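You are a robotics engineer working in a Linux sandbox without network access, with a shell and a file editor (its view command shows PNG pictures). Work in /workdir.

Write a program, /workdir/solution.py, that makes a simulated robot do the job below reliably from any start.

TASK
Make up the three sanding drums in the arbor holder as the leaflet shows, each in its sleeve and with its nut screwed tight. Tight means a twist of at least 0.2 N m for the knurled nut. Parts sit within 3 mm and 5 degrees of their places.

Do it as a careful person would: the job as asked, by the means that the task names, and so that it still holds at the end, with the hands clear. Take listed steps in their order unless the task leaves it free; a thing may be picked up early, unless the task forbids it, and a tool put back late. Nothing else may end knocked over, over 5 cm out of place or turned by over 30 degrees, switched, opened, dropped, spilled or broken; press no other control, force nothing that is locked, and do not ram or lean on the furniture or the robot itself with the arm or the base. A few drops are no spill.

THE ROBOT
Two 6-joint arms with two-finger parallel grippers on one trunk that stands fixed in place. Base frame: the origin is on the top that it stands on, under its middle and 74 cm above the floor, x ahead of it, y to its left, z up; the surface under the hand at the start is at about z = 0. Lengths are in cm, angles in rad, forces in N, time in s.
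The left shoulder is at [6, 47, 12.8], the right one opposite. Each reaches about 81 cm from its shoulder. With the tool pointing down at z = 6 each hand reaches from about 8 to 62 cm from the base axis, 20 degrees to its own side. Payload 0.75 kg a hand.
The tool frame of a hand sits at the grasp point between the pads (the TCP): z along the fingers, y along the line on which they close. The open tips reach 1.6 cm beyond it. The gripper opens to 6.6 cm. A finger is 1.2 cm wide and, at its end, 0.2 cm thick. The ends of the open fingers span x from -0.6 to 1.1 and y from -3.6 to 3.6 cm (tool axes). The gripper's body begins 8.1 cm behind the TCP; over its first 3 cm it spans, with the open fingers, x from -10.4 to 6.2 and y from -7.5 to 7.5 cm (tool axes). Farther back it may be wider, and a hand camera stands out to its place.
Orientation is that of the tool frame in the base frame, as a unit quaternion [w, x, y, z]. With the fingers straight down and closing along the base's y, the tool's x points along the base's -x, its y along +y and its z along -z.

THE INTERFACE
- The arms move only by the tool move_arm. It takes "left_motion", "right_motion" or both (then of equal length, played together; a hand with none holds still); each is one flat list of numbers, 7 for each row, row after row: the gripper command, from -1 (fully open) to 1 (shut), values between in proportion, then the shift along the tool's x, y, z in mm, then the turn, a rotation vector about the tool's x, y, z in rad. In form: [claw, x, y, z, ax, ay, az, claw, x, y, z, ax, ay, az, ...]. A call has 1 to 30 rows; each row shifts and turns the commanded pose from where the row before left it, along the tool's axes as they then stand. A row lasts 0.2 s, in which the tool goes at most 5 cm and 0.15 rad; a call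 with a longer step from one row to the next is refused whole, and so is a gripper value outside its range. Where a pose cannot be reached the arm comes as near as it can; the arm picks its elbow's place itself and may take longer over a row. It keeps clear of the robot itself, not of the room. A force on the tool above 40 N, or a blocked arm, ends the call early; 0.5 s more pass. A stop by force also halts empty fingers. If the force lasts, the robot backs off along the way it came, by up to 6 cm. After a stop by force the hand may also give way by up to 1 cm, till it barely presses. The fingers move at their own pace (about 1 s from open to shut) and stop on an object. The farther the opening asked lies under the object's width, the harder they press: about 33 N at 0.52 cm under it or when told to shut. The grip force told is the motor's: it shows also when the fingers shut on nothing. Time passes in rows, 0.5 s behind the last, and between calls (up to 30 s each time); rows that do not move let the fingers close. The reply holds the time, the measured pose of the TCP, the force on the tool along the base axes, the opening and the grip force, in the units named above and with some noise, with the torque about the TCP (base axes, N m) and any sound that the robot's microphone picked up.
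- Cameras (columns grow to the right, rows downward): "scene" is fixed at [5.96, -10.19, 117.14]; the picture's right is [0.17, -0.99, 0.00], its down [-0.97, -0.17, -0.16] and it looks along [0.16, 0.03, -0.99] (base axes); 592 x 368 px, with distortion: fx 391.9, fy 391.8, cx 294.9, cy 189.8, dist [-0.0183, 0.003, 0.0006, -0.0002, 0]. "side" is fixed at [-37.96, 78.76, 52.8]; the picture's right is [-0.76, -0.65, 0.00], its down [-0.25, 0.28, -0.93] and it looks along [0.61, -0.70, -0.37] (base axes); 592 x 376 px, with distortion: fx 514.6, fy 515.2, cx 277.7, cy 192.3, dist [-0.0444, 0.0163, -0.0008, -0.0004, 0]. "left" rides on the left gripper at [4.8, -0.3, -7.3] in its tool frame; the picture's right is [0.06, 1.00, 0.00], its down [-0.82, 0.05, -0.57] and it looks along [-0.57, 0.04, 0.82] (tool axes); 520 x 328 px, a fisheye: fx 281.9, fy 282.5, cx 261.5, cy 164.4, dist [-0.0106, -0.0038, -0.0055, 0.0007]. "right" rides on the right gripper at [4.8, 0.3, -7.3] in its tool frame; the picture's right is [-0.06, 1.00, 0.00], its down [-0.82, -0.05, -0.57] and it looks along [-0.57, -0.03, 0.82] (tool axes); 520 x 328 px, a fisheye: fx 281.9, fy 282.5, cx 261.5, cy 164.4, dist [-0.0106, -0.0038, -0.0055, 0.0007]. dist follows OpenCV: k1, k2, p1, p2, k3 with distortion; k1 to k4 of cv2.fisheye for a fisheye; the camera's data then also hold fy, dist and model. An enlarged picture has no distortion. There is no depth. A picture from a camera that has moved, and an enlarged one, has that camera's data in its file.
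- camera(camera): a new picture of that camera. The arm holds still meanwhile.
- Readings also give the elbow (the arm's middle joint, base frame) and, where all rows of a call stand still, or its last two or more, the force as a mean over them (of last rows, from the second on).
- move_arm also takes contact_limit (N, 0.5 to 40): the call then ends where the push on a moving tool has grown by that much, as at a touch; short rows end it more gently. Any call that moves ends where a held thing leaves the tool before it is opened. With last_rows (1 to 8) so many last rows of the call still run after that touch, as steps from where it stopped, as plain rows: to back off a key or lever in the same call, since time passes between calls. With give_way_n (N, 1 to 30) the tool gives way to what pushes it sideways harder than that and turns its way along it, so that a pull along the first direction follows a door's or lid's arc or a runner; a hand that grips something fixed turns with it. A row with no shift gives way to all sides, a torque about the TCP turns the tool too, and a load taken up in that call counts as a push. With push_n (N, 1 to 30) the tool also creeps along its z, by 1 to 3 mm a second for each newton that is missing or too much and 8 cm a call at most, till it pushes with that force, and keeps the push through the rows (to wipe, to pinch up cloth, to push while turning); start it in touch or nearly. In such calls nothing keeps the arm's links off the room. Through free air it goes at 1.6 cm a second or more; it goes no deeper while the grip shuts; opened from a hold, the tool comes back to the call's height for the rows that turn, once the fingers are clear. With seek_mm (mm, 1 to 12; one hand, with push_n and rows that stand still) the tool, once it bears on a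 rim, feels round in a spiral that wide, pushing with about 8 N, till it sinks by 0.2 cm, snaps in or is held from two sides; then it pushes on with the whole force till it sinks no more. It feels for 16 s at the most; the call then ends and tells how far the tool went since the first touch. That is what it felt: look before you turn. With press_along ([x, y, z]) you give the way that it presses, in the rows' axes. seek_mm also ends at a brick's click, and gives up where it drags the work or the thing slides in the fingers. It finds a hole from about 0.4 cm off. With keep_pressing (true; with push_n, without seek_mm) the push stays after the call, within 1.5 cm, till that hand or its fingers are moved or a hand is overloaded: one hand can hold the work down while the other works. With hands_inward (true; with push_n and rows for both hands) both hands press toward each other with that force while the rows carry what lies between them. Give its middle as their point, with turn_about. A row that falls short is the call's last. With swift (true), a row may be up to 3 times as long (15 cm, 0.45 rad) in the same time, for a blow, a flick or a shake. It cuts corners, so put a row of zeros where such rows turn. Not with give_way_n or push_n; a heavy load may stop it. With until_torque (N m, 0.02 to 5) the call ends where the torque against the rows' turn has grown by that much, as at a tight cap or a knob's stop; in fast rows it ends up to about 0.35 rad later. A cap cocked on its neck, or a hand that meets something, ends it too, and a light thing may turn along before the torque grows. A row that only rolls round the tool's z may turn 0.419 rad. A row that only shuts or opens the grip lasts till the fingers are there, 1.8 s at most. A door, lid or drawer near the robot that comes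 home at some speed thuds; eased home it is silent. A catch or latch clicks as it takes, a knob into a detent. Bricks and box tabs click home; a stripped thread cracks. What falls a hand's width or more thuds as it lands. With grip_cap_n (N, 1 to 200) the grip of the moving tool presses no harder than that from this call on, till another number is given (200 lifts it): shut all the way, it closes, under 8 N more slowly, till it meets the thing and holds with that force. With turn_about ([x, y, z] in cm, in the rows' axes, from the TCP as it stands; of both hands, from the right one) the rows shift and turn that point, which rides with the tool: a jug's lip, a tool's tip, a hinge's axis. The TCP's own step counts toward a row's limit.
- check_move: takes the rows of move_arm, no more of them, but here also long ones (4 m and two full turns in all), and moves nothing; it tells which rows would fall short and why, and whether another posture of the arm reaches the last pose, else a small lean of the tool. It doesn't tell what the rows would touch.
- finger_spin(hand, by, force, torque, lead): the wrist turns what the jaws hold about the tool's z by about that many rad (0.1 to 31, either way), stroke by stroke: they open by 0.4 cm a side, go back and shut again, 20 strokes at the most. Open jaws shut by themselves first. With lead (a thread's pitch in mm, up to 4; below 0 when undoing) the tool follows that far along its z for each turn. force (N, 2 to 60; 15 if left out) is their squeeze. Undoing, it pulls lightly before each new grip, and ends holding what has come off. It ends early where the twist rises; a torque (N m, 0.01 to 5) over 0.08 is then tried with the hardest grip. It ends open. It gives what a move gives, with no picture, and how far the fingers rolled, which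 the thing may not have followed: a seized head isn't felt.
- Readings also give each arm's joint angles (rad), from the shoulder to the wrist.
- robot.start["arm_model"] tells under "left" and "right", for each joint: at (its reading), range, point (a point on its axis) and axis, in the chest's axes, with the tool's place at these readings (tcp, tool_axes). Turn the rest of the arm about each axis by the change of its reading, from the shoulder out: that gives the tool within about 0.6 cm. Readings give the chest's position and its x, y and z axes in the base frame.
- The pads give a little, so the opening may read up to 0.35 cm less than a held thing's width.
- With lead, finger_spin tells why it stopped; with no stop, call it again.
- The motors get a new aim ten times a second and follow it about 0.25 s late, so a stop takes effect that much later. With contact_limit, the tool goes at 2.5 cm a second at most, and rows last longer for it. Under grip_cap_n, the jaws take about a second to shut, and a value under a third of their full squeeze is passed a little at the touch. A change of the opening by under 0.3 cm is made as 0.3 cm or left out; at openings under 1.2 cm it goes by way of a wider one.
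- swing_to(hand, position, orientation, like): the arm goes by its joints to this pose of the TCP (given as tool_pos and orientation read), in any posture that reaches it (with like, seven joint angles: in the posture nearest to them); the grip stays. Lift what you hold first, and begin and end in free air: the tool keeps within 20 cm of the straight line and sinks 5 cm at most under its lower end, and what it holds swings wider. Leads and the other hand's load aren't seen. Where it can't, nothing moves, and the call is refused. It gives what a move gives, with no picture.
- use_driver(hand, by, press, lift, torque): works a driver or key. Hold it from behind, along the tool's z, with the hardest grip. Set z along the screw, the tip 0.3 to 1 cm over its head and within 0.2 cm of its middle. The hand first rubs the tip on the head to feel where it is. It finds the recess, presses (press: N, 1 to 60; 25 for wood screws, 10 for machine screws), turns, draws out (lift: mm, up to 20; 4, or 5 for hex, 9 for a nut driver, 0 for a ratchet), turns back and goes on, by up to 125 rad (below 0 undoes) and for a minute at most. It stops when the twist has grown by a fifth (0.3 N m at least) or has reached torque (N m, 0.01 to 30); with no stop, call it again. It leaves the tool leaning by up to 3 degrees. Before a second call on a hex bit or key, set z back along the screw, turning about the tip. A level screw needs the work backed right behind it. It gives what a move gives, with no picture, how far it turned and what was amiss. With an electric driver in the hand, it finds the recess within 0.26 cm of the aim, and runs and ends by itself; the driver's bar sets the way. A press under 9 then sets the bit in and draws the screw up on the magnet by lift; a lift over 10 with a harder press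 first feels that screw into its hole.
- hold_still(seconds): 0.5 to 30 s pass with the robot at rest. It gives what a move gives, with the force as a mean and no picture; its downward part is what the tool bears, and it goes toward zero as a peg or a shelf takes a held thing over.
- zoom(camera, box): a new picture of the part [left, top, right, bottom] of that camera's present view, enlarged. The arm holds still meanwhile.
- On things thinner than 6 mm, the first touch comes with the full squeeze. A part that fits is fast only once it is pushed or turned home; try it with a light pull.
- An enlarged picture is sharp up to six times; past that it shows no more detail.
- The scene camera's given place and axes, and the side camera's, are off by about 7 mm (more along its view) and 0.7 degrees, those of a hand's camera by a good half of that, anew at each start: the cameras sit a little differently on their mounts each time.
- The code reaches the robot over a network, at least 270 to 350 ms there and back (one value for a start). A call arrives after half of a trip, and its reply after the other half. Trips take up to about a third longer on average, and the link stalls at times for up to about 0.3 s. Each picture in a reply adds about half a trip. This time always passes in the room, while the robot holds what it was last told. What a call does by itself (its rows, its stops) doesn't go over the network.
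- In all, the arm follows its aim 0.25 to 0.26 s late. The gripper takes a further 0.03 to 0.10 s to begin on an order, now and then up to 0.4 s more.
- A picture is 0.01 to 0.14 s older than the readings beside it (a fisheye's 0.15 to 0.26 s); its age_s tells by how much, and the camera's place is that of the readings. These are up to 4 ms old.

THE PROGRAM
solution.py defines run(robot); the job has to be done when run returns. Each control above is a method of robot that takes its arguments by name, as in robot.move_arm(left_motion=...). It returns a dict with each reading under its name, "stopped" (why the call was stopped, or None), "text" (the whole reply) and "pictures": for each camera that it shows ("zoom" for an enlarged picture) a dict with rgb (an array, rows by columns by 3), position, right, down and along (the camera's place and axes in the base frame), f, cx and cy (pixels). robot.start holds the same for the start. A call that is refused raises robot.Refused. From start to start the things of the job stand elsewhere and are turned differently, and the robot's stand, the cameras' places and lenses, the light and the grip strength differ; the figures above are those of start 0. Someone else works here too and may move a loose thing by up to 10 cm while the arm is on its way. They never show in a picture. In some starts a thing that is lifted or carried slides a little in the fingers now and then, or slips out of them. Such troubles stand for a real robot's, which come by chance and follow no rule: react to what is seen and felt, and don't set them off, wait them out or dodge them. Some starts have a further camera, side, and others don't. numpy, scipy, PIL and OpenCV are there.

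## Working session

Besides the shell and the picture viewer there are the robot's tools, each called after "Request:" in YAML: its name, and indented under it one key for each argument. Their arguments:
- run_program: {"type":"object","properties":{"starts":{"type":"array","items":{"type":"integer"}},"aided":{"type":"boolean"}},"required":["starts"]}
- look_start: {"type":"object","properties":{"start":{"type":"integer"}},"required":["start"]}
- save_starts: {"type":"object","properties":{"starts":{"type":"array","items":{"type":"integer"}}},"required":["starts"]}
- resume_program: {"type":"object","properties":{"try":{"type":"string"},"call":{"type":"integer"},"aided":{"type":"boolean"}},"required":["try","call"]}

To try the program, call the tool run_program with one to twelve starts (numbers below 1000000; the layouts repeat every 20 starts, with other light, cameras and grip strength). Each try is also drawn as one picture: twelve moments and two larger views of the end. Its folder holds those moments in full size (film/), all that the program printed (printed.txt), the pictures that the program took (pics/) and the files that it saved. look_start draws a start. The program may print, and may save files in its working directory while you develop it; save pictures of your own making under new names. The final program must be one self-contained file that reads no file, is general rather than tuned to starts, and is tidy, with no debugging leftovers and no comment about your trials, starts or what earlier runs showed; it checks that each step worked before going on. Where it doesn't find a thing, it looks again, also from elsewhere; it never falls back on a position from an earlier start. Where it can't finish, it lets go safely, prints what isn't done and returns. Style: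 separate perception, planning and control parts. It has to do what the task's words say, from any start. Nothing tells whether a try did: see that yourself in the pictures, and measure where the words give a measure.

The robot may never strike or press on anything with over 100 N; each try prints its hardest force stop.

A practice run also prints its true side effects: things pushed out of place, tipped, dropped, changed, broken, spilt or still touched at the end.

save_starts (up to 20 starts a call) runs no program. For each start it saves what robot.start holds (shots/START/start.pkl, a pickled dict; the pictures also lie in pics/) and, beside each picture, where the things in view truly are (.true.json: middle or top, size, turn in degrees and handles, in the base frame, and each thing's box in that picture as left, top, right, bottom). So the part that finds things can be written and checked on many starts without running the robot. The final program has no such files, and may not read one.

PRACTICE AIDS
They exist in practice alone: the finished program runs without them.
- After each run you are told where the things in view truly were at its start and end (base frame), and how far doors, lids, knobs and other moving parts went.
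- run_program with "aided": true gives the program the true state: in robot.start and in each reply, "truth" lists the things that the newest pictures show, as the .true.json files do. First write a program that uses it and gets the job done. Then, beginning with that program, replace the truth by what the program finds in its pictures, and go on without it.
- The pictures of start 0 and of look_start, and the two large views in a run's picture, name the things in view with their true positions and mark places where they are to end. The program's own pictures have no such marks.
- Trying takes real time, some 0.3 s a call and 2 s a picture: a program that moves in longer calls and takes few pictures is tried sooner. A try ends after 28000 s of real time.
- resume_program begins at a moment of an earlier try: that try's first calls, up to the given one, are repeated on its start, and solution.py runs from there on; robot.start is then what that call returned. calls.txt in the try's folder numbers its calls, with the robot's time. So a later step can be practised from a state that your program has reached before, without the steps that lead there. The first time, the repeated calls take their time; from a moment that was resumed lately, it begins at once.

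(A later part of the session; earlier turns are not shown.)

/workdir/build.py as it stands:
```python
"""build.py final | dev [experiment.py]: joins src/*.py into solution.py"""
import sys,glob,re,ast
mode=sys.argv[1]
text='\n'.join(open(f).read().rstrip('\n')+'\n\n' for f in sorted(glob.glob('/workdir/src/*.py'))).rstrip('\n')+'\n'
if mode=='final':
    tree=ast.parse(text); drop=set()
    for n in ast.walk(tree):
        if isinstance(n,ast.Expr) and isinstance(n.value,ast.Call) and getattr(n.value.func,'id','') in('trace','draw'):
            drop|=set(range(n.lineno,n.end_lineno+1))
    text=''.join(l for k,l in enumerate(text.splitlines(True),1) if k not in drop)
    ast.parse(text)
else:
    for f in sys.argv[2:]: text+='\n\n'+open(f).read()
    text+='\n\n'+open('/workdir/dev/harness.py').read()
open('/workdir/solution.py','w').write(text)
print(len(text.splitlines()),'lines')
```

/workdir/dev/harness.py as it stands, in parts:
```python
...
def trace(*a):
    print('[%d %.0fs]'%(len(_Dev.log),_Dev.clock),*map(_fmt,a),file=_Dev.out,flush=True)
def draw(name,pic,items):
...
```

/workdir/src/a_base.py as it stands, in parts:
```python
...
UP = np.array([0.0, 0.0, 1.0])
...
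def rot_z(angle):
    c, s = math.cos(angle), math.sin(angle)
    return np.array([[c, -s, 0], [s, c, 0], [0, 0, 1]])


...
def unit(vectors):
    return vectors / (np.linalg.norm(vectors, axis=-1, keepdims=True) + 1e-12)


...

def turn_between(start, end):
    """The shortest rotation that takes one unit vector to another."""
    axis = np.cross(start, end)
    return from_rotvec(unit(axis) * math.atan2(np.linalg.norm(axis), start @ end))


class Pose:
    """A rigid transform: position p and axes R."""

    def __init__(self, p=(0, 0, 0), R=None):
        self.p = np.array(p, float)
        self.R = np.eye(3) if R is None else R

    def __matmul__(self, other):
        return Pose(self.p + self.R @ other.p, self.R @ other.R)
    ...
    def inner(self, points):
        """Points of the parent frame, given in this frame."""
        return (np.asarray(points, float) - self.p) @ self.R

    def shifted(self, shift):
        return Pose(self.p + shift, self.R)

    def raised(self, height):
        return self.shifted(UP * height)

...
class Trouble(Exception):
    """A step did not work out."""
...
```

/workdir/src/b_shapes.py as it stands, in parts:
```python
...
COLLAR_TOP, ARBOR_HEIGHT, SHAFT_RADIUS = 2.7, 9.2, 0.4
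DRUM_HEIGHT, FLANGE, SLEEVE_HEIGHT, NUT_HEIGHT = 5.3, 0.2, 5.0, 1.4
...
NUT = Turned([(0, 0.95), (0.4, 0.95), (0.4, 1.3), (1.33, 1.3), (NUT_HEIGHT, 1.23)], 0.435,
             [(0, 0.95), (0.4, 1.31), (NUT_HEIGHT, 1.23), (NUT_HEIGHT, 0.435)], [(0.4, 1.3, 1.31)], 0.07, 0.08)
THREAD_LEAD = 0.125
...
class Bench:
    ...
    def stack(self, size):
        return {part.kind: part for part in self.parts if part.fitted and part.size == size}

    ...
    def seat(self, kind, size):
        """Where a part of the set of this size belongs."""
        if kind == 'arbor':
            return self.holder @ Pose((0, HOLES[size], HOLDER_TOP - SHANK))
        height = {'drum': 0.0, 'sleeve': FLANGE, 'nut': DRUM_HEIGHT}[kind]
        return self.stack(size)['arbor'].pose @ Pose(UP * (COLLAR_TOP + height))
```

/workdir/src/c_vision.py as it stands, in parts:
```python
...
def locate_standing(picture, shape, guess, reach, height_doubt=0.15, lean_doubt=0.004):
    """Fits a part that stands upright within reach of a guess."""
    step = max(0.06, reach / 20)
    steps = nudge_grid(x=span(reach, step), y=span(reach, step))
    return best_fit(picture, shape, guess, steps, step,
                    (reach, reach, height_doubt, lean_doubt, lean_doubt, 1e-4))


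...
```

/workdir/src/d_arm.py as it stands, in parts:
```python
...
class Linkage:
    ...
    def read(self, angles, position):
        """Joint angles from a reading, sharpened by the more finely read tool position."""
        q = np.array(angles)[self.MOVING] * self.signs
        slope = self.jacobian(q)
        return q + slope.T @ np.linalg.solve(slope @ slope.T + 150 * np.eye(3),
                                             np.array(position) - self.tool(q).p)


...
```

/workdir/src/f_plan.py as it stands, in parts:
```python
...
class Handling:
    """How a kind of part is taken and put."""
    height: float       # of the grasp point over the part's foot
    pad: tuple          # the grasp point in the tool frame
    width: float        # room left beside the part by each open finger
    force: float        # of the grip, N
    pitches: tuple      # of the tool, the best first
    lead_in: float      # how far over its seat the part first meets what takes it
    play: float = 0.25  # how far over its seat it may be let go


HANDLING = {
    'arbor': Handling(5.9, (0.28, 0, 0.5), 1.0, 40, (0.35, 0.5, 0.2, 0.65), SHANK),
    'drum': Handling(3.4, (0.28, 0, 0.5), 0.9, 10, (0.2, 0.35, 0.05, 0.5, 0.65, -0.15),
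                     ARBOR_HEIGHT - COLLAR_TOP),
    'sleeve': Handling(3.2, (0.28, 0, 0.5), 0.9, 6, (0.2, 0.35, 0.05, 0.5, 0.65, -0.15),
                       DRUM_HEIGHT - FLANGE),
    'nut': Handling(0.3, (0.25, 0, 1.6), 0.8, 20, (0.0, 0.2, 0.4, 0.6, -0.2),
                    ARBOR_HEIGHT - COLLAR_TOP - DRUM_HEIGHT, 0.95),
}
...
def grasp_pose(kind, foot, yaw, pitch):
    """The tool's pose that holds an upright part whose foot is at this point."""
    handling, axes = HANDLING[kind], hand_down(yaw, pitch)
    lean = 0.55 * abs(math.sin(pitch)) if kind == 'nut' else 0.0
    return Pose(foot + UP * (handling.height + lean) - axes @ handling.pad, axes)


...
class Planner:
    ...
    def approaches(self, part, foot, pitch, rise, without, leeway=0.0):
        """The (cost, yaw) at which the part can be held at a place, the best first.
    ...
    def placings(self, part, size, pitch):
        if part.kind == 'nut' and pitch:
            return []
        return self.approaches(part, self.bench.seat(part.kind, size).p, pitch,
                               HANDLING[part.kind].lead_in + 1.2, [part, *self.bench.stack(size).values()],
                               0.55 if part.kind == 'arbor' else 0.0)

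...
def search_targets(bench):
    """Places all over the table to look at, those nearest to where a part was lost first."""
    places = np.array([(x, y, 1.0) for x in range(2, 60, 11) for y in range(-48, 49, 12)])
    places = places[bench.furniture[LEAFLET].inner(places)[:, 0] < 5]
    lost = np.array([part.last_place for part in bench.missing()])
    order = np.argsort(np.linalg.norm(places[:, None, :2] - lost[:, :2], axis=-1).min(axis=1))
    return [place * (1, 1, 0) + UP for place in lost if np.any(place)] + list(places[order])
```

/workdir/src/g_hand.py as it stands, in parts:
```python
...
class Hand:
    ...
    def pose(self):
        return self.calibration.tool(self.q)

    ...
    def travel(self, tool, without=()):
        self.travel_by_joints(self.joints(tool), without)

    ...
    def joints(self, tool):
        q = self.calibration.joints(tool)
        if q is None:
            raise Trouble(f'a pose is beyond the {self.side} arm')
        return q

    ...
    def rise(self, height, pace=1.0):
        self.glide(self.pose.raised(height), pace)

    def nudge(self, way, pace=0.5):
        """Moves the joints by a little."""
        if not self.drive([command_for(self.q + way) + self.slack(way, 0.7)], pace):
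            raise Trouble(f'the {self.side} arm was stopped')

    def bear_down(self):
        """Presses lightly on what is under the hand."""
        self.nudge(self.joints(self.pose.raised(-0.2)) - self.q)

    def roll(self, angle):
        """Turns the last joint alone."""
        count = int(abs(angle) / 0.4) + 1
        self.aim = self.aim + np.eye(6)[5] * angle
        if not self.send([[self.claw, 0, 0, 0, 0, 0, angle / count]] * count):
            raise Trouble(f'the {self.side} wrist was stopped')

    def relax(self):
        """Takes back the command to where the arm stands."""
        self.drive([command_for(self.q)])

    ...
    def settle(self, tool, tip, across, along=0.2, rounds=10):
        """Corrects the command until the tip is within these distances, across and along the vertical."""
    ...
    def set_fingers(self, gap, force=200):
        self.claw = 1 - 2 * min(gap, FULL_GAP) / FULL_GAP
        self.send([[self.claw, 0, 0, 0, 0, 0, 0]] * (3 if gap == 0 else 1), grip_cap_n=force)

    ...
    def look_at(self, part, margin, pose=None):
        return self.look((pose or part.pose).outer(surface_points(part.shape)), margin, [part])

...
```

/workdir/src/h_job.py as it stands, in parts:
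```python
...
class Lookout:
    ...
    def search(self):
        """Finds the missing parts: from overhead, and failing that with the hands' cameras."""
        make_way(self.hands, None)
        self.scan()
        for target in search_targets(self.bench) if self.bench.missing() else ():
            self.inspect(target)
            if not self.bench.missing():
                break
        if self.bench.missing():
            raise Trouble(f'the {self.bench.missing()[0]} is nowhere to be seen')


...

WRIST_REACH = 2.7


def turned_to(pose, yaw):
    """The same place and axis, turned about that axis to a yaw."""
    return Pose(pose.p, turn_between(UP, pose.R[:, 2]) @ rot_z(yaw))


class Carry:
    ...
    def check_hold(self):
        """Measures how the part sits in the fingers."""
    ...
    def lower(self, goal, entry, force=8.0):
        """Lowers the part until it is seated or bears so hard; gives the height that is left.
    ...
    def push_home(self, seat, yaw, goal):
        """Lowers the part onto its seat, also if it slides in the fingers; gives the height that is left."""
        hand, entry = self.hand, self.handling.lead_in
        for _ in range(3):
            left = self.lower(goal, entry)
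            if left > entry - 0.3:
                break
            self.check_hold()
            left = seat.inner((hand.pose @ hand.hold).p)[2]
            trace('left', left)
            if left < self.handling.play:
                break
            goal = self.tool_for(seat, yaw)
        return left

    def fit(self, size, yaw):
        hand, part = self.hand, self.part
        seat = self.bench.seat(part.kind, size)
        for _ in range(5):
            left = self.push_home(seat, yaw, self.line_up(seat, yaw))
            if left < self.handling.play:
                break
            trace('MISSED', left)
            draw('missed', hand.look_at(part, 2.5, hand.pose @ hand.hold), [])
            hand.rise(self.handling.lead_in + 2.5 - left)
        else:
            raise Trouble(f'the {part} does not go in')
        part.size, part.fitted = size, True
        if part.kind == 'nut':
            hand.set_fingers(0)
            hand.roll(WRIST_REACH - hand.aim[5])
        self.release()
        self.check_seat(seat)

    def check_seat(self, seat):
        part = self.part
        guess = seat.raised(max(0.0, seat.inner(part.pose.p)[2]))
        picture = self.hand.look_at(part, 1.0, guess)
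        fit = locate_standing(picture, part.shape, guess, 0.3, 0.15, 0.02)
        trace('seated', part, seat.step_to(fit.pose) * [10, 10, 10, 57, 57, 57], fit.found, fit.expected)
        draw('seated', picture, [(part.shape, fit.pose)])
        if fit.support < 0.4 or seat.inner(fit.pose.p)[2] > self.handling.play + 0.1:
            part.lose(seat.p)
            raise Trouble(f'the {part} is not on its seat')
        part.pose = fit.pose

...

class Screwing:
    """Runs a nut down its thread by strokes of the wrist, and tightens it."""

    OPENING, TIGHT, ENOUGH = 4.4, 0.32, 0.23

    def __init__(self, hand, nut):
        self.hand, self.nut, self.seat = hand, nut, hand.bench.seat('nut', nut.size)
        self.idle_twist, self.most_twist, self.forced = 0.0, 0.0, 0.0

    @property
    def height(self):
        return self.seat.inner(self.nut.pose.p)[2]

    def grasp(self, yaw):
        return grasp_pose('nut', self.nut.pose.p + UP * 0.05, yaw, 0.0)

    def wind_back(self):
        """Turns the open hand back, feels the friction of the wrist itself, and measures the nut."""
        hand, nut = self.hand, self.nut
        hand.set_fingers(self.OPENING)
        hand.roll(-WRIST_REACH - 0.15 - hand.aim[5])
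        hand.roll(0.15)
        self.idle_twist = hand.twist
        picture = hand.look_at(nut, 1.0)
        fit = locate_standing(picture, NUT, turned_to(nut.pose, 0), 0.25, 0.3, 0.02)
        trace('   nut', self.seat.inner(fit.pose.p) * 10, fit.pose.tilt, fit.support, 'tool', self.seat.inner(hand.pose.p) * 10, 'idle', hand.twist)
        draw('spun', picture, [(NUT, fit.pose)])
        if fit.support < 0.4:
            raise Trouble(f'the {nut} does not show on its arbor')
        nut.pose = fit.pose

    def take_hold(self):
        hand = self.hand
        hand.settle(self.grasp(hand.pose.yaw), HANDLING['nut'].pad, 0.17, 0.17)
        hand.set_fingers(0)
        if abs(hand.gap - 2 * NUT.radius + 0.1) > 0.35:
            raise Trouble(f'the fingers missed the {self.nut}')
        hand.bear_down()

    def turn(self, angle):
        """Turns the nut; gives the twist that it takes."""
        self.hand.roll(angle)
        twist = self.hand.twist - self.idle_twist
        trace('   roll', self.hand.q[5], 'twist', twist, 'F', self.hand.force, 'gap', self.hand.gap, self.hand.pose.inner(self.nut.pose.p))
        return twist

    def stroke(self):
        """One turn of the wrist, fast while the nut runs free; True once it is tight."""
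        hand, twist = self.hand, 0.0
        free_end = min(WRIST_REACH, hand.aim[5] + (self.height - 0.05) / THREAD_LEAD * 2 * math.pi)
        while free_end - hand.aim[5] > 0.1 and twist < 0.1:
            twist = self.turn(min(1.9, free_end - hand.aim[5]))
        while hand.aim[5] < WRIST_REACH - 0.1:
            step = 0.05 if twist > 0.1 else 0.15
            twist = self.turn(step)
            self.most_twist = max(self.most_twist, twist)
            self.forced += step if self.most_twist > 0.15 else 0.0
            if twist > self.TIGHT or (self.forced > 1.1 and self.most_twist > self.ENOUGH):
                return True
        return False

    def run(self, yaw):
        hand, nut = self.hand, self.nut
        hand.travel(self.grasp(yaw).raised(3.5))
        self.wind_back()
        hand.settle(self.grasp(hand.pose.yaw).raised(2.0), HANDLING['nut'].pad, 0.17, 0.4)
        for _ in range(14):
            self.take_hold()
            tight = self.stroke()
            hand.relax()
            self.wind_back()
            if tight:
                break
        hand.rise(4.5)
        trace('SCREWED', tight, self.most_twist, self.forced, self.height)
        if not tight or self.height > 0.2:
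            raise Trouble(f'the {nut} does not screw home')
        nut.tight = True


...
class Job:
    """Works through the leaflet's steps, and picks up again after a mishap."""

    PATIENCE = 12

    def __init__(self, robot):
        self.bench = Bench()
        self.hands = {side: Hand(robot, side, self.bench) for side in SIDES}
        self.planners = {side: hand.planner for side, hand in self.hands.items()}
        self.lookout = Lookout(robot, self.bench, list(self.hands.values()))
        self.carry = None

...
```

```bash
cd /workdir && python3 - <<'EOF'
def sub(path, old, new, count=1):
    s=open(path).read(); assert old in s,(path,old); open(path,'w').write(s.replace(old,new,count))
f='src/f_plan.py'
sub(f,"    play: float = 0.25  # how far over its seat it may be let go\n","    rest: float = 0.0   # how far over its seat it comes to rest when it is put on\n")
sub(f,"    lead_in: float      # how far over its seat the part first meets what takes it\n","    lead_in: float      # how far the part goes in or on, from where it first meets what takes it\n")
sub(f,'''(0.0, 0.2, 0.4, 0.6, -0.2),
                    ARBOR_HEIGHT - COLLAR_TOP - DRUM_HEIGHT, 0.95),''','''(0.0, 0.2, 0.4, 0.6, -0.2), 0.48, 0.72),''')
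sub(f,'''        return self.approaches(part, self.bench.seat(part.kind, size).p, pitch,
                               HANDLING[part.kind].lead_in + 1.2, [part, *self.bench.stack(size).values()],
                               0.55 if part.kind == 'arbor' else 0.0)''','''        handling = HANDLING[part.kind]
        return self.approaches(part, self.bench.seat(part.kind, size).p, pitch,
                               handling.rest + handling.lead_in + 1.2, [part, *self.bench.stack(size).values()],
                               0.55 if part.kind == 'arbor' else 0.0)''')
g='src/g_hand.py'
sub(g,'''    def bear_down(self):
        """Presses lightly on what is under the hand."""
        self.nudge(self.joints(self.pose.raised(-0.2)) - self.q)
''','''    def lean(self, shift):
        """Presses on what the hand holds, by aiming so far beyond where it is."""
        self.nudge(self.joints(self.pose.shifted(shift)) - self.q)
''')
h='src/h_job.py'
s=open(h).read()
a=s.index('class Screwing:'); b=s.index('# =====',a)
s=s[:a]+'''class Screwing:
    """Runs a nut down its thread by strokes of the wrist, and tightens it."""

    OPENING, SNUG, TIGHT = 4.4, 0.11, 0.25

    def __init__(self, hand, nut):
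        self.hand, self.nut, self.seat = hand, nut, hand.bench.seat('nut', nut.size)
        self.idle_twists = []

    @property
    def height(self):
        return self.seat.inner(self.nut.pose.p)[2]

    def grasp(self, yaw):
        return grasp_pose('nut', self.nut.pose.p + UP * 0.08, yaw, 0.0)

    def wind_back(self):
        """Turns the open hand back, feels the friction of the wrist itself, and measures the nut."""
        hand, nut = self.hand, self.nut
        hand.set_fingers(self.OPENING)
        hand.relax()
        hand.roll(-WRIST_REACH - 0.15 - hand.aim[5])
        hand.roll(0.15)
        self.idle_twists.append(hand.twist)
        picture = hand.look_at(nut, 1.0)
        fit = locate_standing(picture, NUT, turned_to(nut.pose, 0), 0.25, 0.3, 0.02)
        trace('   nut', self.seat.inner(fit.pose.p) * 10, fit.pose.tilt, fit.support, 'tool', self.seat.inner(hand.pose.p) * 10, 'idle', hand.twist)
        draw('spun', picture, [(NUT, fit.pose)])
        if fit.support < 0.4:
            raise Trouble(f'the {nut} does not show on its arbor')
        nut.pose = fit.pose

    def take_hold(self):
        hand = self.hand
        hand.settle(self.grasp(hand.pose.yaw), HANDLING['nut'].pad, 0.17, 0.17)
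        hand.set_fingers(0)
        if abs(hand.gap - 2 * NUT.radius + 0.1) > 0.35:
            raise Trouble(f'the fingers missed the {self.nut}')

    def turn(self, angle):
        """Turns the nut; gives the twist about its axis."""
        hand = self.hand
        hand.roll(angle)
        lever = (hand.pose.p - self.nut.pose.p) / 100
        twist = hand.twist - np.median(self.idle_twists) + np.cross(lever, hand.force)[2]
        trace('   roll', hand.q[5], 'twist', twist, 'F', hand.force, 'gap', hand.gap, hand.pose.inner(self.nut.pose.p))
        return twist

    def stroke(self):
        """One turn of the wrist, fast while the nut is well above its seat; True if it resists."""
        hand, twists = self.hand, [0.0, 0.0]
        hand.lean(-0.15 * UP)
        free_end = hand.aim[5] + (self.height - 0.05) / THREAD_LEAD * 2 * math.pi
        while hand.aim[5] < WRIST_REACH - 0.1:
            step = 0.15 if twists[-1] > self.SNUG else np.clip(free_end - hand.aim[5], 0.2, 1.9)
            twists.append(self.turn(min(step, WRIST_REACH - hand.aim[5])))
            if min(twists[-2:]) > self.SNUG:
                return True
        return False

    def wrench(self, lean):
        """Turns the seated nut hard; gives the twist that was reached.

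        A sideways push keeps the arbor's hexagon from riding round in its hole.
        """
        hand, twists = self.hand, [0.0]
        hand.lean(hand.pose.R @ rot_z(0.5) @ (0, lean, 0))
        while len(twists) < 12 and min(twists[-2:]) < self.TIGHT + 0.08:
            twists.append(self.turn(0.1))
        return float(np.convolve(twists, (0.5, 0.5), 'valid').max())

    def run(self, yaw):
        hand, nut = self.hand, self.nut
        hand.travel(self.grasp(yaw).raised(3.5))
        self.wind_back()
        hand.settle(self.grasp(hand.pose.yaw).raised(2.0), HANDLING['nut'].pad, 0.17, 0.4)
        seated, twists = False, []
        for _ in range(18):
            self.take_hold()
            if seated:
                twists.append(self.wrench(min(1.4, 0.9 + 0.15 * len(twists))))
                seated = twists[-1] > 0.16
            else:
                seated = self.stroke()
            self.wind_back()
            if len(twists) > 1 and max(twists) > self.TIGHT:
                break
        hand.rise(4.5)
        trace('SCREWED', np.array(twists), self.height)
        if max(twists, default=0.0) < self.TIGHT or self.height > 0.2:
            raise Trouble(f'the {nut} does not screw home')
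        nut.tight = True


'''+s[b:]
open(h,'w').write(s)
sub(h,'''    return Pose(pose.p, turn_between(UP, pose.R[:, 2]) @ rot_z(yaw))''','''    axis = pose.R[:, 2]
    x = unit(np.cross(rot_z(yaw)[:, 1], axis))
    return Pose(pose.p, np.array([x, np.cross(axis, x), axis]).T)''')
sub(h,'''            left = self.lower(goal, entry)
            if left > entry - 0.3:
                break
            self.check_hold()
            left = seat.inner((hand.pose @ hand.hold).p)[2]
            trace('left', left)
            if left < self.handling.play:
                break
''','''            self.lower(goal, entry)
            self.check_hold()
            left = seat.inner((hand.pose @ hand.hold).p)[2]
            trace('left', left)
            if left < SEAT_PLAY or left > entry - 0.3:
                break
''')
sub(h,"if left < self.handling.play:","if left < SEAT_PLAY:")
sub(h,"self.handling.play + 0.1","SEAT_PLAY + 0.1")
sub(h,"WRIST_REACH = 2.7\n","WRIST_REACH, SEAT_PLAY = 2.7, 0.25\n")
sub(h,'''        seat = self.bench.seat(part.kind, size)
        for _ in range(5):''','''        seat = self.bench.seat(part.kind, size).raised(self.handling.rest)
        for _ in range(5):''')
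sub(h,"PATIENCE = 12","PATIENCE = 4")
sub(h,"search_targets(self.bench) if","search_targets(self.bench)[:7] if")
s=open('src/a_base.py').read()
a=s.index('def turn_between'); b=s.index('class Pose')
print('turn_between uses', sum(open('src/'+x).read().count('turn_between') for x in __import__('os').listdir('src') if x.endswith('.py')))
open('src/a_base.py','w').write(s[:a]+s[b:])
EOF
cat > sum.sh <<'EOF'
#!/bin/bash
# sum.sh RUN: short summary of each start of a run
for d in /workdir/runs/$1_start*; do echo "== $(basename $d)"; sed 's/  */ /g; s/\[ /[/g; s/ \]/]/g' $d/out.txt | grep "TROUBLE\|MISSED\|SCREWED\|STOPPED\|END\|Error\|REFUSED" | cut -c1-${2:-130} | head -${3:-12}; done
EOF
chmod +x sum.sh; python3 build.py dev
```

```text
turn_between uses 1
2009 lines
```

Request:
run_program:
  starts: [4,5,6,7,8,10,11,12,13,14]
  aided: true

```text
start 4: the program ran to its end; ended at 1334 s after 920 calls; force stops 0; side effects: none; picture: runs/026_start4/film.png
truly, at the start (base frame, cm): arbor middle [25.5, 22.0, 5.0], turned -90.0 degrees; small rubber drum middle [23.8, 36.7, 2.7], turned -50.0 degrees; small sanding sleeve middle [48.9, -4.1, 2.5], turned -2.0 degrees; arbor middle [25.5, 16.5, 5.0], turned -73.0 degrees; medium rubber drum middle [46.7, 4.2, 2.7], turned -170.0 degrees; medium sanding sleeve middle [44.2, -25.9, 2.5], turned -111.0 degrees; arbor middle [25.5, 11.0, 5.0], turned -56.0 degrees; large rubber drum middle [38.7, 33.3, 2.7], turned 20.0 degrees; large sanding sleeve middle [35.6, -27.7, 2.5], turned 173.0 degrees; knurled nut middle [29.2, -27.7, 0.7], turned -163.0 degrees; knurled nut middle [23.1, 3.3, 0.7], turned 97.0 degrees; knurled nut middle [18.7, -13.0, 0.7], turned -55.0 degrees; leaflet middle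 [64.1, 3.0, 13.3], turned -92.0 degrees
truly, at the end (base frame, cm): arbor middle [37.6, 13.5, 5.4], turned -89.0 degrees; small rubber drum middle [37.6, 13.5, 6.2], turned -59.0 degrees; small sanding sleeve middle [37.6, 13.6, 6.2], turned 23.0 degrees; arbor middle [37.6, 4.0, 5.4], turned 150.0 degrees; medium rubber drum middle [37.6, 4.0, 6.1], turned 36.0 degrees; medium sanding sleeve middle [37.6, 4.0, 6.2], turned 146.0 degrees; arbor middle [37.6, -5.5, 5.4], turned -90.0 degrees; large rubber drum middle [37.7, -5.5, 6.2], turned -16.0 degrees; large sanding sleeve middle [37.7, -5.5, 6.2], turned -169.0 degrees; knurled nut middle [29.2, -27.7, 0.7], turned -163.0 degrees; knurled nut middle [37.6, 4.0, 9.5], turned -24.0 degrees; knurled nut middle [37.6, -5.5, 9.5], turned -71.0 degrees; locker door middle [32.0, -86.2, 3.7], turned -93.0 degrees; locker door middle [13.0, -86.2, 3.7], turned -88.0 degrees
Stopped: the right wrist was stopped.
Not done: the small nut is not fitted, the large nut is not tight

start 5: the program ran to its end; ended at 118 s after 55 calls; force stops 0; side effects: none; picture: runs/026_start5/film.png
truly, at the start (base frame, cm): arbor middle [10.5, 22.0, 5.0], turned -90.0 degrees; small rubber drum middle [9.9, 30.8, 2.7], turned -27.0 degrees; small sanding sleeve middle [33.1, -4.3, 2.5], turned 14.0 degrees; arbor middle [10.5, 16.5, 5.0], turned -73.0 degrees; medium rubber drum middle [30.4, 25.0, 2.7], turned -165.0 degrees; medium sanding sleeve middle [7.2, -8.3, 2.5], turned -84.0 degrees; arbor middle [10.5, 11.0, 5.0], turned -56.0 degrees; large rubber drum middle [34.9, 12.6, 2.7], turned -67.0 degrees; large sanding sleeve middle [11.6, 0.8, 2.5], turned 143.0 degrees; knurled nut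 middle [16.4, 27.5, 0.7], turned -37.0 degrees; knurled nut middle [27.5, -14.5, 0.7], turned -32.0 degrees; knurled nut middle [25.3, -23.8, 0.7], turned 42.0 degrees
truly, at the end (base frame, cm): arbor middle [10.5, 22.0, 5.0], turned -90.0 degrees; small rubber drum middle [9.9, 30.8, 2.7], turned -27.0 degrees; small sanding sleeve middle [33.1, -4.3, 2.5], turned 14.0 degrees; arbor middle [10.5, 16.5, 5.0], turned -73.0 degrees; medium rubber drum middle [30.4, 25.0, 2.7], turned -165.0 degrees; medium sanding sleeve middle [7.2, -8.3, 2.5], turned -84.0 degrees; arbor middle [10.5, 11.0, 5.0], turned -56.0 degrees; large rubber drum middle [34.9, 12.6, 2.7], turned -67.0 degrees; large sanding sleeve middle [11.6, 0.8, 2.5], turned 143.0 degrees; knurled nut middle [16.4, 27.5, 0.7], turned -37.0 degrees; knurled nut middle [27.5, -14.5, 0.7], turned -32.0 degrees; knurled nut middle [25.3, -23.8, 0.7], turned 42.0 degrees; locker door middle [17.0, -86.2, 3.7], turned -93.0 degrees; stile middle [33.0, -95.9, 0.9], turned 1.0 degrees
Stopped: no clear way.
Not done: the small arbor is not fitted, the medium arbor is not fitted, the large arbor is not fitted, the small drum is not fitted, the medium drum is not fitted, the large drum is not fitted, the small sleeve is not fitted, the medium sleeve is not fitted, the large sleeve is not fitted, the small nut is not fitted, the medium nut is not fitted, the large nut is not fitted

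start 6: the program ran to its end; ended at 1512 s after 1084 calls; force stops 0; side effects: none; picture: runs/026_start6/film.png
truly, at the start (base frame, cm): arbor middle [15.5, 22.0, 5.0], turned -90.0 degrees; small rubber drum middle [33.8, 24.9, 2.7], turned -153.0 degrees; small sanding sleeve middle [6.1, 7.3, 2.5], turned -178.0 degrees; arbor middle [15.5, 16.5, 5.0], turned -73.0 degrees; medium rubber drum middle [33.0, 35.0, 2.7], turned -95.0 degrees; medium sanding sleeve middle [35.2, 0.4, 2.5], turned 33.0 degrees; arbor middle [15.5, 11.0, 5.0], turned -56.0 degrees; large rubber drum middle [23.6, 26.2, 2.7], turned 89.0 degrees; large sanding sleeve middle [12.6, -27.0, 2.5], turned 71.0 degrees; knurled nut middle [31.2, -18.9, 0.7], turned -60.0 degrees; knurled nut middle [17.9, 1.4, 0.7], turned 103.0 degrees; knurled nut middle [27.0, -28.0, 0.7], turned 19.0 degrees; leaflet middle [51.8, 2.1, 13.3], turned -89.0 degrees
truly, at the end (base frame, cm): arbor middle [27.6, 13.5, 5.4], turned 89.0 degrees; small rubber drum middle [27.5, 13.5, 6.1], turned 1.0 degrees; small sanding sleeve middle [27.5, 13.5, 6.2], turned 29.0 degrees; arbor middle [27.6, 4.0, 5.4], turned -150.0 degrees; medium rubber drum middle [27.6, 4.0, 6.1], turned 160.0 degrees; medium sanding sleeve middle [27.6, 4.1, 6.2], turned 66.0 degrees; arbor middle [27.6, -5.5, 5.4], turned -90.0 degrees; large rubber drum middle [27.6, -5.4, 6.2], turned 69.0 degrees; large sanding sleeve middle [27.7, -5.4, 6.2], turned 62.0 degrees; knurled nut middle [27.6, 4.0, 9.5], turned -113.0 degrees; knurled nut middle [27.6, 13.5, 9.5], turned 13.0 degrees; knurled nut middle [27.0, -28.0, 0.7], turned 19.0 degrees; locker door middle [22.0, -86.2, 3.7], turned -93.0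 degrees; locker door middle [3.0, -86.2, 3.7], turned -88.0 degrees; stile middle [38.0, -95.9, 0.9], turned 2.0 degrees
Stopped: the left wrist was stopped.
Not done: the large nut is not fitted, the medium nut is not tight

start 7: the program ran to its end; ended at 1605 s after 1067 calls; force stops 0; side effects: none; picture: runs/026_start7/film.png
truly, at the start (base frame, cm): arbor middle [15.5, 12.0, 5.0], turned -90.0 degrees; small rubber drum middle [34.0, 12.8, 2.7], turned -78.0 degrees; small sanding sleeve middle [35.2, -31.4, 2.5], turned 167.0 degrees; arbor middle [15.5, 6.5, 5.0], turned -73.0 degrees; medium rubber drum middle [45.5, 25.1, 2.7], turned -43.0 degrees; medium sanding sleeve middle [26.3, -29.9, 2.5], turned 51.0 degrees; arbor middle [15.5, 1.0, 5.0], turned -56.0 degrees; large rubber drum middle [43.2, 13.0, 2.7], turned -76.0 degrees; large sanding sleeve middle [16.8, -32.7, 2.5], turned 176.0 degrees; knurled nut middle [15.2, -6.7, 0.7], turned -120.0 degrees; knurled nut middle [37.0, 1.9, 0.7], turned -3.0 degrees; knurled nut middle [22.7, -44.3, 0.7], turned 34.0 degrees; leaflet middle [53.4, -16.7, 13.3], turned -83.0 degrees
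truly, at the end (base frame, cm): arbor middle [27.6, -6.0, 5.4], turned -90.0 degrees; small rubber drum middle [27.6, 3.5, 6.1], turned 26.0 degrees; small sanding sleeve middle [27.6, 3.6, 6.2], turned -41.0 degrees; arbor middle [27.6, 3.5, 5.4], turned 90.0 degrees; medium rubber drum middle [27.6, -6.0, 6.1], turned -84.0 degrees; medium sanding sleeve middle [27.6, -5.9, 6.2], turned 73.0 degrees; arbor middle [27.6, -15.5, 5.4], turned 150.0 degrees; large rubber drum middle [27.6, -15.5, 6.1], turned 83.0 degrees; large sanding sleeve middle [27.6, -15.5, 6.2], turned 17.0 degrees; knurled nut middle [27.6, 3.5, 9.5], turned 5.0 degrees; knurled nut middle [27.6, -15.5, 9.5], turned -117.0 degrees; knurled nut middle [27.6, -6.0, 9.5], turned 42.0 degrees; locker door middle [22.0, -96.2, 3.7], turned -93.0 degrees
The three sanding drums are made up.

start 8: the program ran to its end; ended at 1010 s after 697 calls; force stops 0; side effects: none; picture: runs/026_start8/film.png
truly, at the start (base frame, cm): arbor middle [25.5, 22.0, 5.0], turned -90.0 degrees; small rubber drum middle [44.8, 22.4, 2.7], turned -55.0 degrees; small sanding sleeve middle [25.9, -10.6, 2.5], turned 34.0 degrees; arbor middle [25.5, 16.5, 5.0], turned -73.0 degrees; medium rubber drum middle [30.5, 28.6, 2.7], turned 170.0 degrees; medium sanding sleeve middle [48.5, -22.3, 2.5], turned -151.0 degrees; arbor middle [25.5, 11.0, 5.0], turned -56.0 degrees; large rubber drum middle [25.0, 42.2, 2.7], turned -44.0 degrees; large sanding sleeve middle [46.7, -41.4, 2.5], turned 141.0 degrees; knurled nut middle [32.7, -23.4, 0.7], turned -88.0 degrees; knurled nut middle [47.7, 13.1, 0.7], turned 79.0 degrees; knurled nut middle [50.8, -30.6, 0.7], turned 11.0 degrees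; leaflet middle [64.7, 2.6, 13.3], turned -93.0 degrees
truly, at the end (base frame, cm): arbor middle [37.6, -5.5, 5.4], turned -91.0 degrees; small rubber drum middle [37.5, 13.4, 6.2], turned -73.0 degrees; small sanding sleeve middle [37.5, 13.5, 6.2], turned 55.0 degrees; arbor middle [37.6, 13.5, 5.4], turned -92.0 degrees; medium rubber drum middle [37.6, 4.0, 6.1], turned -96.0 degrees; medium sanding sleeve middle [37.6, 4.1, 6.2], turned -4.0 degrees; arbor middle [37.6, 4.0, 5.4], turned 90.0 degrees; large rubber drum middle [37.6, -5.4, 6.2], turned 48.0 degrees; large sanding sleeve middle [37.6, -5.4, 6.2], turned -177.0 degrees; knurled nut middle [32.7, -23.4, 0.7], turned -88.0 degrees; knurled nut middle [37.6, 4.0, 9.5], turned 166.0 degrees; knurled nut middle [50.8, -30.6, 0.7], turned 11.0 degrees; locker door middle [32.0, -86.2, 3.7], turned -93.0 degrees; locker door middle [13.0, -86.2, 3.7], turned -88.0 degrees
Stopped: the left wrist was stopped.
Not done: the small nut is not fitted, the large nut is not fitted, the medium nut is not tight

start 10: the program ran to its end; ended at 1154 s after 743 calls; force stops 0; side effects: none; picture: runs/026_start10/film.png
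truly, at the start (base frame, cm): arbor middle [15.5, 12.0, 5.0], turned -90.0 degrees; small rubber drum middle [40.9, 9.0, 2.7], turned 59.0 degrees; small sanding sleeve middle [0.2, -17.5, 2.5], turned 19.0 degrees; arbor middle [15.5, 6.5, 5.0], turned -73.0 degrees; medium rubber drum middle [33.1, 20.7, 2.7], turned 34.0 degrees; medium sanding sleeve middle [15.7, -36.3, 2.5], turned 43.0 degrees; arbor middle [15.5, 1.0, 5.0], turned -56.0 degrees; large rubber drum middle [38.1, -5.5, 2.7], turned -81.0 degrees; large sanding sleeve middle [29.0, -26.2, 2.5], turned -132.0 degrees; knurled nut middle [38.3, -13.8, 0.7], turned 104.0 degrees; knurled nut middle [44.0, -32.7, 0.7], turned 112.0 degrees; knurled nut middle [36.3, -38.2, 0.7], turned 57.0 degrees; leaflet middle [55.8, -6.1, 13.3], turned -90.0 degrees
truly, at the end (base frame, cm): arbor middle [27.6, -6.0, 5.4], turned -90.0 degrees; small rubber drum middle [27.5, 3.5, 6.1], turned -20.0 degrees; small sanding sleeve middle [27.5, 3.5, 6.2], turned -90.0 degrees; arbor middle [27.6, 3.5, 5.4], turned -149.0 degrees; medium rubber drum middle [27.6, -5.9, 6.2], turned 11.0 degrees; medium sanding sleeve middle [27.6, -5.9, 6.2], turned 59.0 degrees; arbor middle [27.6, -15.5, 5.4], turned -90.0 degrees; large rubber drum middle [27.5, -15.5, 6.2], turned -56.0 degrees; large sanding sleeve middle [27.5, -15.6, 6.2], turned -116.0 degrees; knurled nut middle [38.3, -13.8, 0.7], turned 104.0 degrees; knurled nut middle [44.0, -32.7, 0.7], turned 112.0 degrees; knurled nut middle [27.6, 3.5, 9.5], turned 34.0 degrees; locker door middle [22.0, -96.2, 3.7], turned -93.0 degrees
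Stopped: the left wrist was stopped.
Not done: the medium nut is not fitted, the large nut is not fitted, the small nut is not tight

start 11: the program ran to its end; ended at 1028 s after 696 calls; force stops 0; side effects: none; picture: runs/026_start11/film.png
truly, at the start (base frame, cm): arbor middle [25.5, 17.0, 5.0], turned -90.0 degrees; small rubber drum middle [24.1, 28.0, 2.7], turned -58.0 degrees; small sanding sleeve middle [47.9, -9.5, 2.5], turned 2.0 degrees; arbor middle [25.5, 11.5, 5.0], turned -73.0 degrees; medium rubber drum middle [49.4, 6.1, 2.7], turned -117.0 degrees; medium sanding sleeve middle [25.1, -10.1, 2.5], turned 30.0 degrees; arbor middle [25.5, 6.0, 5.0], turned -56.0 degrees; large rubber drum middle [54.3, 25.3, 2.7], turned 91.0 degrees; large sanding sleeve middle [12.7, -15.7, 2.5], turned 64.0 degrees; knurled nut middle [19.6, -3.5, 0.7], turned 114.0 degrees; knurled nut middle [45.5, -0.6, 0.7], turned -147.0 degrees; knurled nut middle [33.8, -36.3, 0.7], turned -6.0 degrees; leaflet middle [64.2, -3.5, 13.3], turned -89.0 degrees
truly, at the end (base frame, cm): arbor middle [37.6, 8.5, 5.4], turned -90.0 degrees; small rubber drum middle [37.6, 8.5, 6.2], turned -64.0 degrees; small sanding sleeve middle [37.6, 8.5, 6.2], turned -41.0 degrees; arbor middle [37.6, -1.0, 5.4], turned -90.0 degrees; medium rubber drum middle [37.6, -1.0, 6.1], turned 161.0 degrees; medium sanding sleeve middle [37.6, -0.9, 6.2], turned -38.0 degrees; arbor middle [37.6, -10.5, 5.4], turned -90.0 degrees; large rubber drum middle [37.6, -10.4, 6.2], turned 55.0 degrees; large sanding sleeve middle [37.6, -10.4, 6.2], turned 36.0 degrees; knurled nut middle [19.6, -3.5, 0.7], turned 114.0 degrees; knurled nut middle [45.5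, -0.6, 0.7], turned -147.0 degrees; knurled nut middle [37.6, -1.0, 9.5], turned -36.0 degrees; locker door middle [32.0, -91.2, 3.7], turned -93.0 degrees; locker door middle [13.0, -91.2, 3.7], turned -88.0 degrees
Stopped: the right wrist was stopped.
Not done: the small nut is not fitted, the large nut is not fitted, the medium nut is not tight

start 12: the program ran to its end; ended at 1128 s after 721 calls; force stops 0; side effects: none; picture: runs/026_start12/film.png
truly, at the start (base frame, cm): arbor middle [15.5, 12.0, 5.0], turned -90.0 degrees; small rubber drum middle [34.9, 32.7, 2.7], turned -3.0 degrees; small sanding sleeve middle [35.3, -18.8, 2.5], turned 99.0 degrees; arbor middle [15.5, 6.5, 5.0], turned -73.0 degrees; medium rubber drum middle [12.0, 18.6, 2.7], turned 7.0 degrees; medium sanding sleeve middle [26.5, -31.2, 2.5], turned -50.0 degrees; arbor middle [15.5, 1.0, 5.0], turned -56.0 degrees; large rubber drum middle [38.2, 9.8, 2.7], turned 28.0 degrees; large sanding sleeve middle [38.5, -33.0, 2.5], turned -4.0 degrees; knurled nut middle [34.4, -12.8, 0.7], turned 146.0 degrees; knurled nut middle [9.0, -10.4, 0.7], turned 20.0 degrees; knurled nut middle [22.2, -37.8, 0.7], turned -88.0 degrees; leaflet middle [54.8, -4.4, 13.3], turned -92.0 degrees
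truly, at the end (base frame, cm): arbor middle [27.6, -6.0, 5.4], turned -90.0 degrees; small rubber drum middle [27.6, 3.5, 6.1], turned 14.0 degrees; small sanding sleeve middle [27.7, 3.5, 6.2], turned 38.0 degrees; arbor middle [27.6, 3.5, 5.4], turned 30.0 degrees; medium rubber drum middle [27.6, -6.1, 6.2], turned 19.0 degrees; medium sanding sleeve middle [27.6, -6.2, 6.2], turned -26.0 degrees; arbor middle [27.6, -15.5, 5.4], turned -90.0 degrees; large rubber drum middle [27.6, -15.5, 6.2], turned 43.0 degrees; large sanding sleeve middle [27.6, -15.5, 6.2], turned 27.0 degrees; knurled nut middle [34.4, -12.8, 0.7], turned 146.0 degrees; knurled nut middle [27.6, 3.5, 9.5], turned 48.0 degrees; knurled nut middle [22.2, -37.8, 0.7], turned -88.0 degrees; locker door middle [22.0, -96.2, 3.7], turned -93.0 degrees
Stopped: the left wrist was stopped.
Not done: the medium nut is not fitted, the large nut is not fitted, the small nut is not tight

start 13: the program ran to its end; ended at 1670 s after 1107 calls; force stops 0; side effects: none; picture: runs/026_start13/film.png
truly, at the start (base frame, cm): arbor middle [25.5, 12.0, 5.0], turned -90.0 degrees; small rubber drum middle [20.9, 24.0, 2.7], turned -102.0 degrees; small sanding sleeve middle [49.7, -18.2, 2.5], turned 103.0 degrees; arbor middle [25.5, 6.5, 5.0], turned -73.0 degrees; medium rubber drum middle [48.6, 10.9, 2.7], turned -107.0 degrees; medium sanding sleeve middle [51.6, -27.1, 2.5], turned 139.0 degrees; arbor middle [25.5, 1.0, 5.0], turned -56.0 degrees; large rubber drum middle [24.2, -10.6, 2.7], turned -31.0 degrees; large sanding sleeve middle [40.3, -27.2, 2.5], turned -101.0 degrees; knurled nut middle [48.8, -6.8, 0.7], turned -92.0 degrees; knurled nut middle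 [25.5, -32.5, 0.7], turned 76.0 degrees; knurled nut middle [19.1, -36.8, 0.7], turned -146.0 degrees; leaflet middle [65.1, 0.0, 13.3], turned -87.0 degrees
truly, at the end (base frame, cm): arbor middle [37.6, 3.5, 5.4], turned -90.0 degrees; small rubber drum middle [37.6, 3.5, 6.2], turned -101.0 degrees; small sanding sleeve middle [37.6, 3.6, 6.2], turned 127.0 degrees; arbor middle [37.6, -6.0, 5.4], turned -90.0 degrees; medium rubber drum middle [37.6, -6.1, 6.1], turned -129.0 degrees; medium sanding sleeve middle [37.6, -6.1, 6.2], turned 159.0 degrees; arbor middle [37.6, -15.5, 5.4], turned -91.0 degrees; large rubber drum middle [37.6, -15.6, 6.2], turned -54.0 degrees; large sanding sleeve middle [37.6, -15.5, 6.2], turned -97.0 degrees; knurled nut middle [37.6, 3.5, 9.5], turned -13.0 degrees; knurled nut middle [37.6, -15.5, 9.5], turned 75.0 degrees; knurled nut middle [37.6, -6.0, 9.5], turned 81.0 degrees; locker door middle [32.0, -96.2, 3.7], turned -93.0 degrees; locker door middle [13.0, -96.2, 3.7], turned -88.0 degrees
Stopped: the right wrist was stopped.
Not done: the medium nut is not tight

start 14: the program ran to its end; ended at 1226 s after 767 calls; force stops 0; side effects: none; picture: runs/026_start14/film.png
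truly, at the start (base frame, cm): arbor middle [15.5, 17.0, 5.0], turned -90.0 degrees; small rubber drum middle [3.2, 20.3, 2.7], turned 36.0 degrees; small sanding sleeve middle [5.8, -19.3, 2.5], turned 48.0 degrees; arbor middle [15.5, 11.5, 5.0], turned -73.0 degrees; medium rubber drum middle [23.9, 19.3, 2.7], turned -113.0 degrees; medium sanding sleeve middle [38.9, 1.3, 2.5], turned 54.0 degrees; arbor middle [15.5, 6.0, 5.0], turned -56.0 degrees; large rubber drum middle [34.5, 20.3, 2.7], turned -152.0 degrees; large sanding sleeve middle [36.8, -27.8, 2.5], turned 165.0 degrees; knurled nut middle [25.9, 27.3, 0.7], turned 105.0 degrees; knurled nut middle [38.9, -9.8, 0.7], turned -117.0 degrees; knurled nut middle [37.1, 9.6, 0.7], turned -34.0 degrees
truly, at the end (base frame, cm): arbor middle [27.6, -1.0, 5.4], turned -90.0 degrees; small rubber drum middle [27.6, 8.5, 6.2], turned 67.0 degrees; small sanding sleeve middle [27.5, 8.5, 6.2], turned 23.0 degrees; arbor middle [27.6, 8.5, 5.4], turned -30.0 degrees; medium rubber drum middle [27.5, -1.0, 6.1], turned -120.0 degrees; medium sanding sleeve middle [27.5, -1.0, 6.2], turned -30.0 degrees; arbor middle [27.6, -10.5, 5.4], turned -90.0 degrees; large rubber drum middle [27.6, -10.5, 6.2], turned -177.0 degrees; large sanding sleeve middle [27.6, -10.5, 6.2], turned -167.0 degrees; knurled nut middle [27.6, 8.5, 9.5], turned 87.0 degrees; knurled nut middle [27.6, -1.0, 9.5], turned -106.0 degrees; knurled nut middle [37.1, 9.6, 0.7], turned -34.0 degrees; locker door middle [22.0, -91.2, 3.7], turned -93.0 degrees
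Stopped: the left wrist was stopped.
Not done: the large nut is not fitted, the small nut is not tight
```

```bash
cd /workdir; ./sum.sh 026
```

```text
== 026_start10
[88 186s] MISSED 2.376
[554 888s] STOPPED move_arm stopped in row 1 (left hand): the held thing left the tool; the commanded pose is now the measured one
[554 888s] TROUBLE the left wrist was stopped
[593 944s] STOPPED move_arm stopped in row 1 (left hand): the held thing left the tool; the commanded pose is now the measured one
[593 944s] TROUBLE the left wrist was stopped
[647 1018s] STOPPED move_arm stopped in row 1 (left hand): the held thing left the tool; the commanded pose is now the measured on
[647 1018s] TROUBLE the left wrist was stopped
[684 1069s] STOPPED move_arm stopped in row 1 (left hand): the held thing left the tool; the commanded pose is now the measured on
[684 1069s] TROUBLE the left wrist was stopped
[740 1146s] STOPPED move_arm stopped in row 1 (left hand): the held thing left the tool; the commanded pose is now the measured on
[740 1146s] TROUBLE the left wrist was stopped
[743 1154s] END real 1300.245 cpu 52.775
== 026_start11
[559 840s] STOPPED move_arm stopped in row 1 (right hand): the held thing left the tool; the commanded pose is now the measured on
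[559 840s] TROUBLE the right wrist was stopped
[603 897s] STOPPED move_arm stopped in row 1 (right hand): the held thing left the tool; the commanded pose is now the measured on
[603 897s] TROUBLE the right wrist was stopped
[624 928s] STOPPED move_arm stopped in row 1 (right hand): the held thing left the tool; the commanded pose is now the measured on
[624 928s] TROUBLE the right wrist was stopped
[625 929s] STOPPED move_arm stopped in row 1 (right hand): the held thing left the tool; the commanded pose is now the measured on
[658 973s] STOPPED move_arm stopped in row 1 (right hand): the held thing left the tool; the commanded pose is now the measured on
[658 973s] TROUBLE the right wrist was stopped
[693 1019s] STOPPED move_arm stopped in row 1 (right hand): the held thing left the tool; the commanded pose is now the measured o
[693 1019s] TROUBLE the right wrist was stopped
[696 1028s] END real 1131.969 cpu 48.104
== 026_start12
[531 868s] STOPPED move_arm stopped in row 1 (left hand): the held thing left the tool; the commanded pose is now the measured one
[531 868s] TROUBLE the left wrist was stopped
[594 951s] STOPPED move_arm stopped in row 1 (left hand): the held thing left the tool; the commanded pose is now the measured one
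[594 951s] TROUBLE the left wrist was stopped
[636 1009s] STOPPED move_arm stopped in row 1 (left hand): the held thing left the tool; the commanded pose is now the measured on
[636 1009s] TROUBLE the left wrist was stopped
[677 1063s] STOPPED move_arm stopped in row 1 (left hand): the held thing left the tool; the commanded pose is now the measured on
[677 1063s] TROUBLE the left wrist was stopped
[718 1120s] STOPPED move_arm stopped in row 1 (left hand): the held thing left the tool; the commanded pose is now the measured on
[718 1120s] TROUBLE the left wrist was stopped
[721 1128s] END real 1240.540 cpu 50.777
== 026_start13
[541 838s] STOPPED move_arm stopped in row 1 (right hand): the held thing left the tool; the commanded pose is now the measured on
[541 838s] TROUBLE the right wrist was stopped
[607 923s] SCREWED [0.27 0.26] -0.051
[795 1217s] SCREWED [0.28 0.24] 0.099
[967 1483s] STOPPED move_arm stopped in row 1 (right hand): the held thing left the tool; the commanded pose is now the measured o
[967 1483s] TROUBLE the right wrist was stopped
[1006 1535s] STOPPED move_arm stopped in row 1 (right hand): the held thing left the tool; the commanded pose is now the measured 
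[1006 1535s] TROUBLE the right wrist was stopped
[1067 1613s] STOPPED move_arm stopped in row 1 (right hand): the held thing left the tool; the commanded pose is now the measured 
[1067 1613s] TROUBLE the right wrist was stopped
[1104 1661s] STOPPED move_arm stopped in row 1 (right hand): the held thing left the tool; the commanded pose is now the measured 
[1104 1661s] TROUBLE the right wrist was stopped
== 026_start14
[88 191s] MISSED 2.426
[347 588s] TROUBLE the medium sleeve is not where it was
[570 914s] SCREWED [0.26 0.27] 0.001
[697 1120s] STOPPED move_arm stopped in row 1 (left hand): the held thing left the tool; the commanded pose is now the measured on
[697 1120s] TROUBLE the left wrist was stopped
[713 1146s] STOPPED move_arm stopped in row 5 (left hand): the held thing left the tool; the commanded pose is now the measured on
[713 1146s] TROUBLE the left wrist was stopped
[729 1171s] STOPPED move_arm stopped in row 5 (left hand): the held thing left the tool; the commanded pose is now the measured on
[729 1171s] TROUBLE the left wrist was stopped
[764 1219s] STOPPED move_arm stopped in row 1 (left hand): the held thing left the tool; the commanded pose is now the measured on
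[764 1219s] TROUBLE the left wrist was stopped
[767 1226s] END real 1280.459 cpu 58.751
== 026_start4
[574 862s] STOPPED move_arm stopped in row 1 (left hand): the held thing left the tool; the commanded pose is now the measured one
[574 862s] TROUBLE the left wrist was stopped
[609 907s] STOPPED move_arm stopped in row 1 (left hand): the held thing left the tool; the commanded pose is now the measured one
[609 907s] TROUBLE the left wrist was stopped
[667 981s] STOPPED move_arm stopped in row 1 (left hand): the held thing left the tool; the commanded pose is now the measured one
[667 981s] TROUBLE the left wrist was stopped
[668 982s] STOPPED move_arm stopped in row 1 (left hand): the held thing left the tool; the commanded pose is now the measured one
[728 1058s] SCREWED [0.32 0.31] 0.015
[880 1278s] STOPPED move_arm stopped in row 1 (right hand): the held thing left the tool; the commanded pose is now the measured o
[880 1278s] TROUBLE the right wrist was stopped
[917 1326s] STOPPED move_arm stopped in row 1 (right hand): the held thing left the tool; the commanded pose is now the measured o
[917 1326s] TROUBLE the right wrist was stopped
== 026_start5
[55 118s] END real 98.755 cpu 15.524
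== 026_start6
[596 879s] STOPPED move_arm stopped in row 1 (left hand): the held thing left the tool; the commanded pose is now the measured one
[596 879s] TROUBLE the left wrist was stopped
[682 983s] SCREWED [0.2 0.2 0.26] 0.203
[682 983s] TROUBLE the small nut does not screw home
[765 1086s] SCREWED [0.21 0.23 0.26] 0.037
[920 1310s] STOPPED move_arm stopped in row 1 (left hand): the held thing left the tool; the commanded pose is now the measured on
[920 1310s] TROUBLE the left wrist was stopped
[1048 1459s] TROUBLE the medium nut does not show on its arbor
[1081 1504s] STOPPED move_arm stopped in row 1 (left hand): the held thing left the tool; the commanded pose is now the measured o
[1081 1504s] TROUBLE the left wrist was stopped
[1084 1512s] END real 1739.957 cpu 56.726
== 026_start7
[382 613s] TROUBLE the small sleeve is not where it was
[627 962s] SCREWED [0.24 0.28] 0.030
[659 1012s] MISSED 0.363
[794 1212s] STOPPED move_arm stopped in row 1 (right hand): the held thing left the tool; the commanded pose is now the measured o
[794 1212s] TROUBLE the right wrist was stopped
[837 1270s] STOPPED move_arm stopped in row 1 (right hand): the held thing left the tool; the commanded pose is now the measured o
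[837 1270s] TROUBLE the right wrist was stopped
[900 1351s] SCREWED [0.26 0.25] -0.026
[1064 1594s] SCREWED [0.22 0.25] -0.014
[1067 1604s] END real 1755.809 cpu 67.685
== 026_start8
[306 463s] MISSED 5.070
[555 816s] STOPPED move_arm stopped in row 1 (left hand): the held thing left the tool; the commanded pose is now the measured one
[555 816s] TROUBLE the left wrist was stopped
[610 884s] STOPPED move_arm stopped in row 1 (left hand): the held thing left the tool; the commanded pose is now the measured one
[610 884s] TROUBLE the left wrist was stopped
[628 912s] STOPPED move_arm stopped in row 5 (left hand): the held thing left the tool; the commanded pose is now the measured one
[628 912s] TROUBLE the left wrist was stopped
[646 941s] STOPPED move_arm stopped in row 5 (left hand): the held thing left the tool; the commanded pose is now the measured one
[646 941s] TROUBLE the left wrist was stopped
[694 1003s] STOPPED move_arm stopped in row 1 (left hand): the held thing left the tool; the commanded pose is now the measured on
[694 1003s] TROUBLE the left wrist was stopped
[697 1010s] END real 1110.656 cpu 45.144
```

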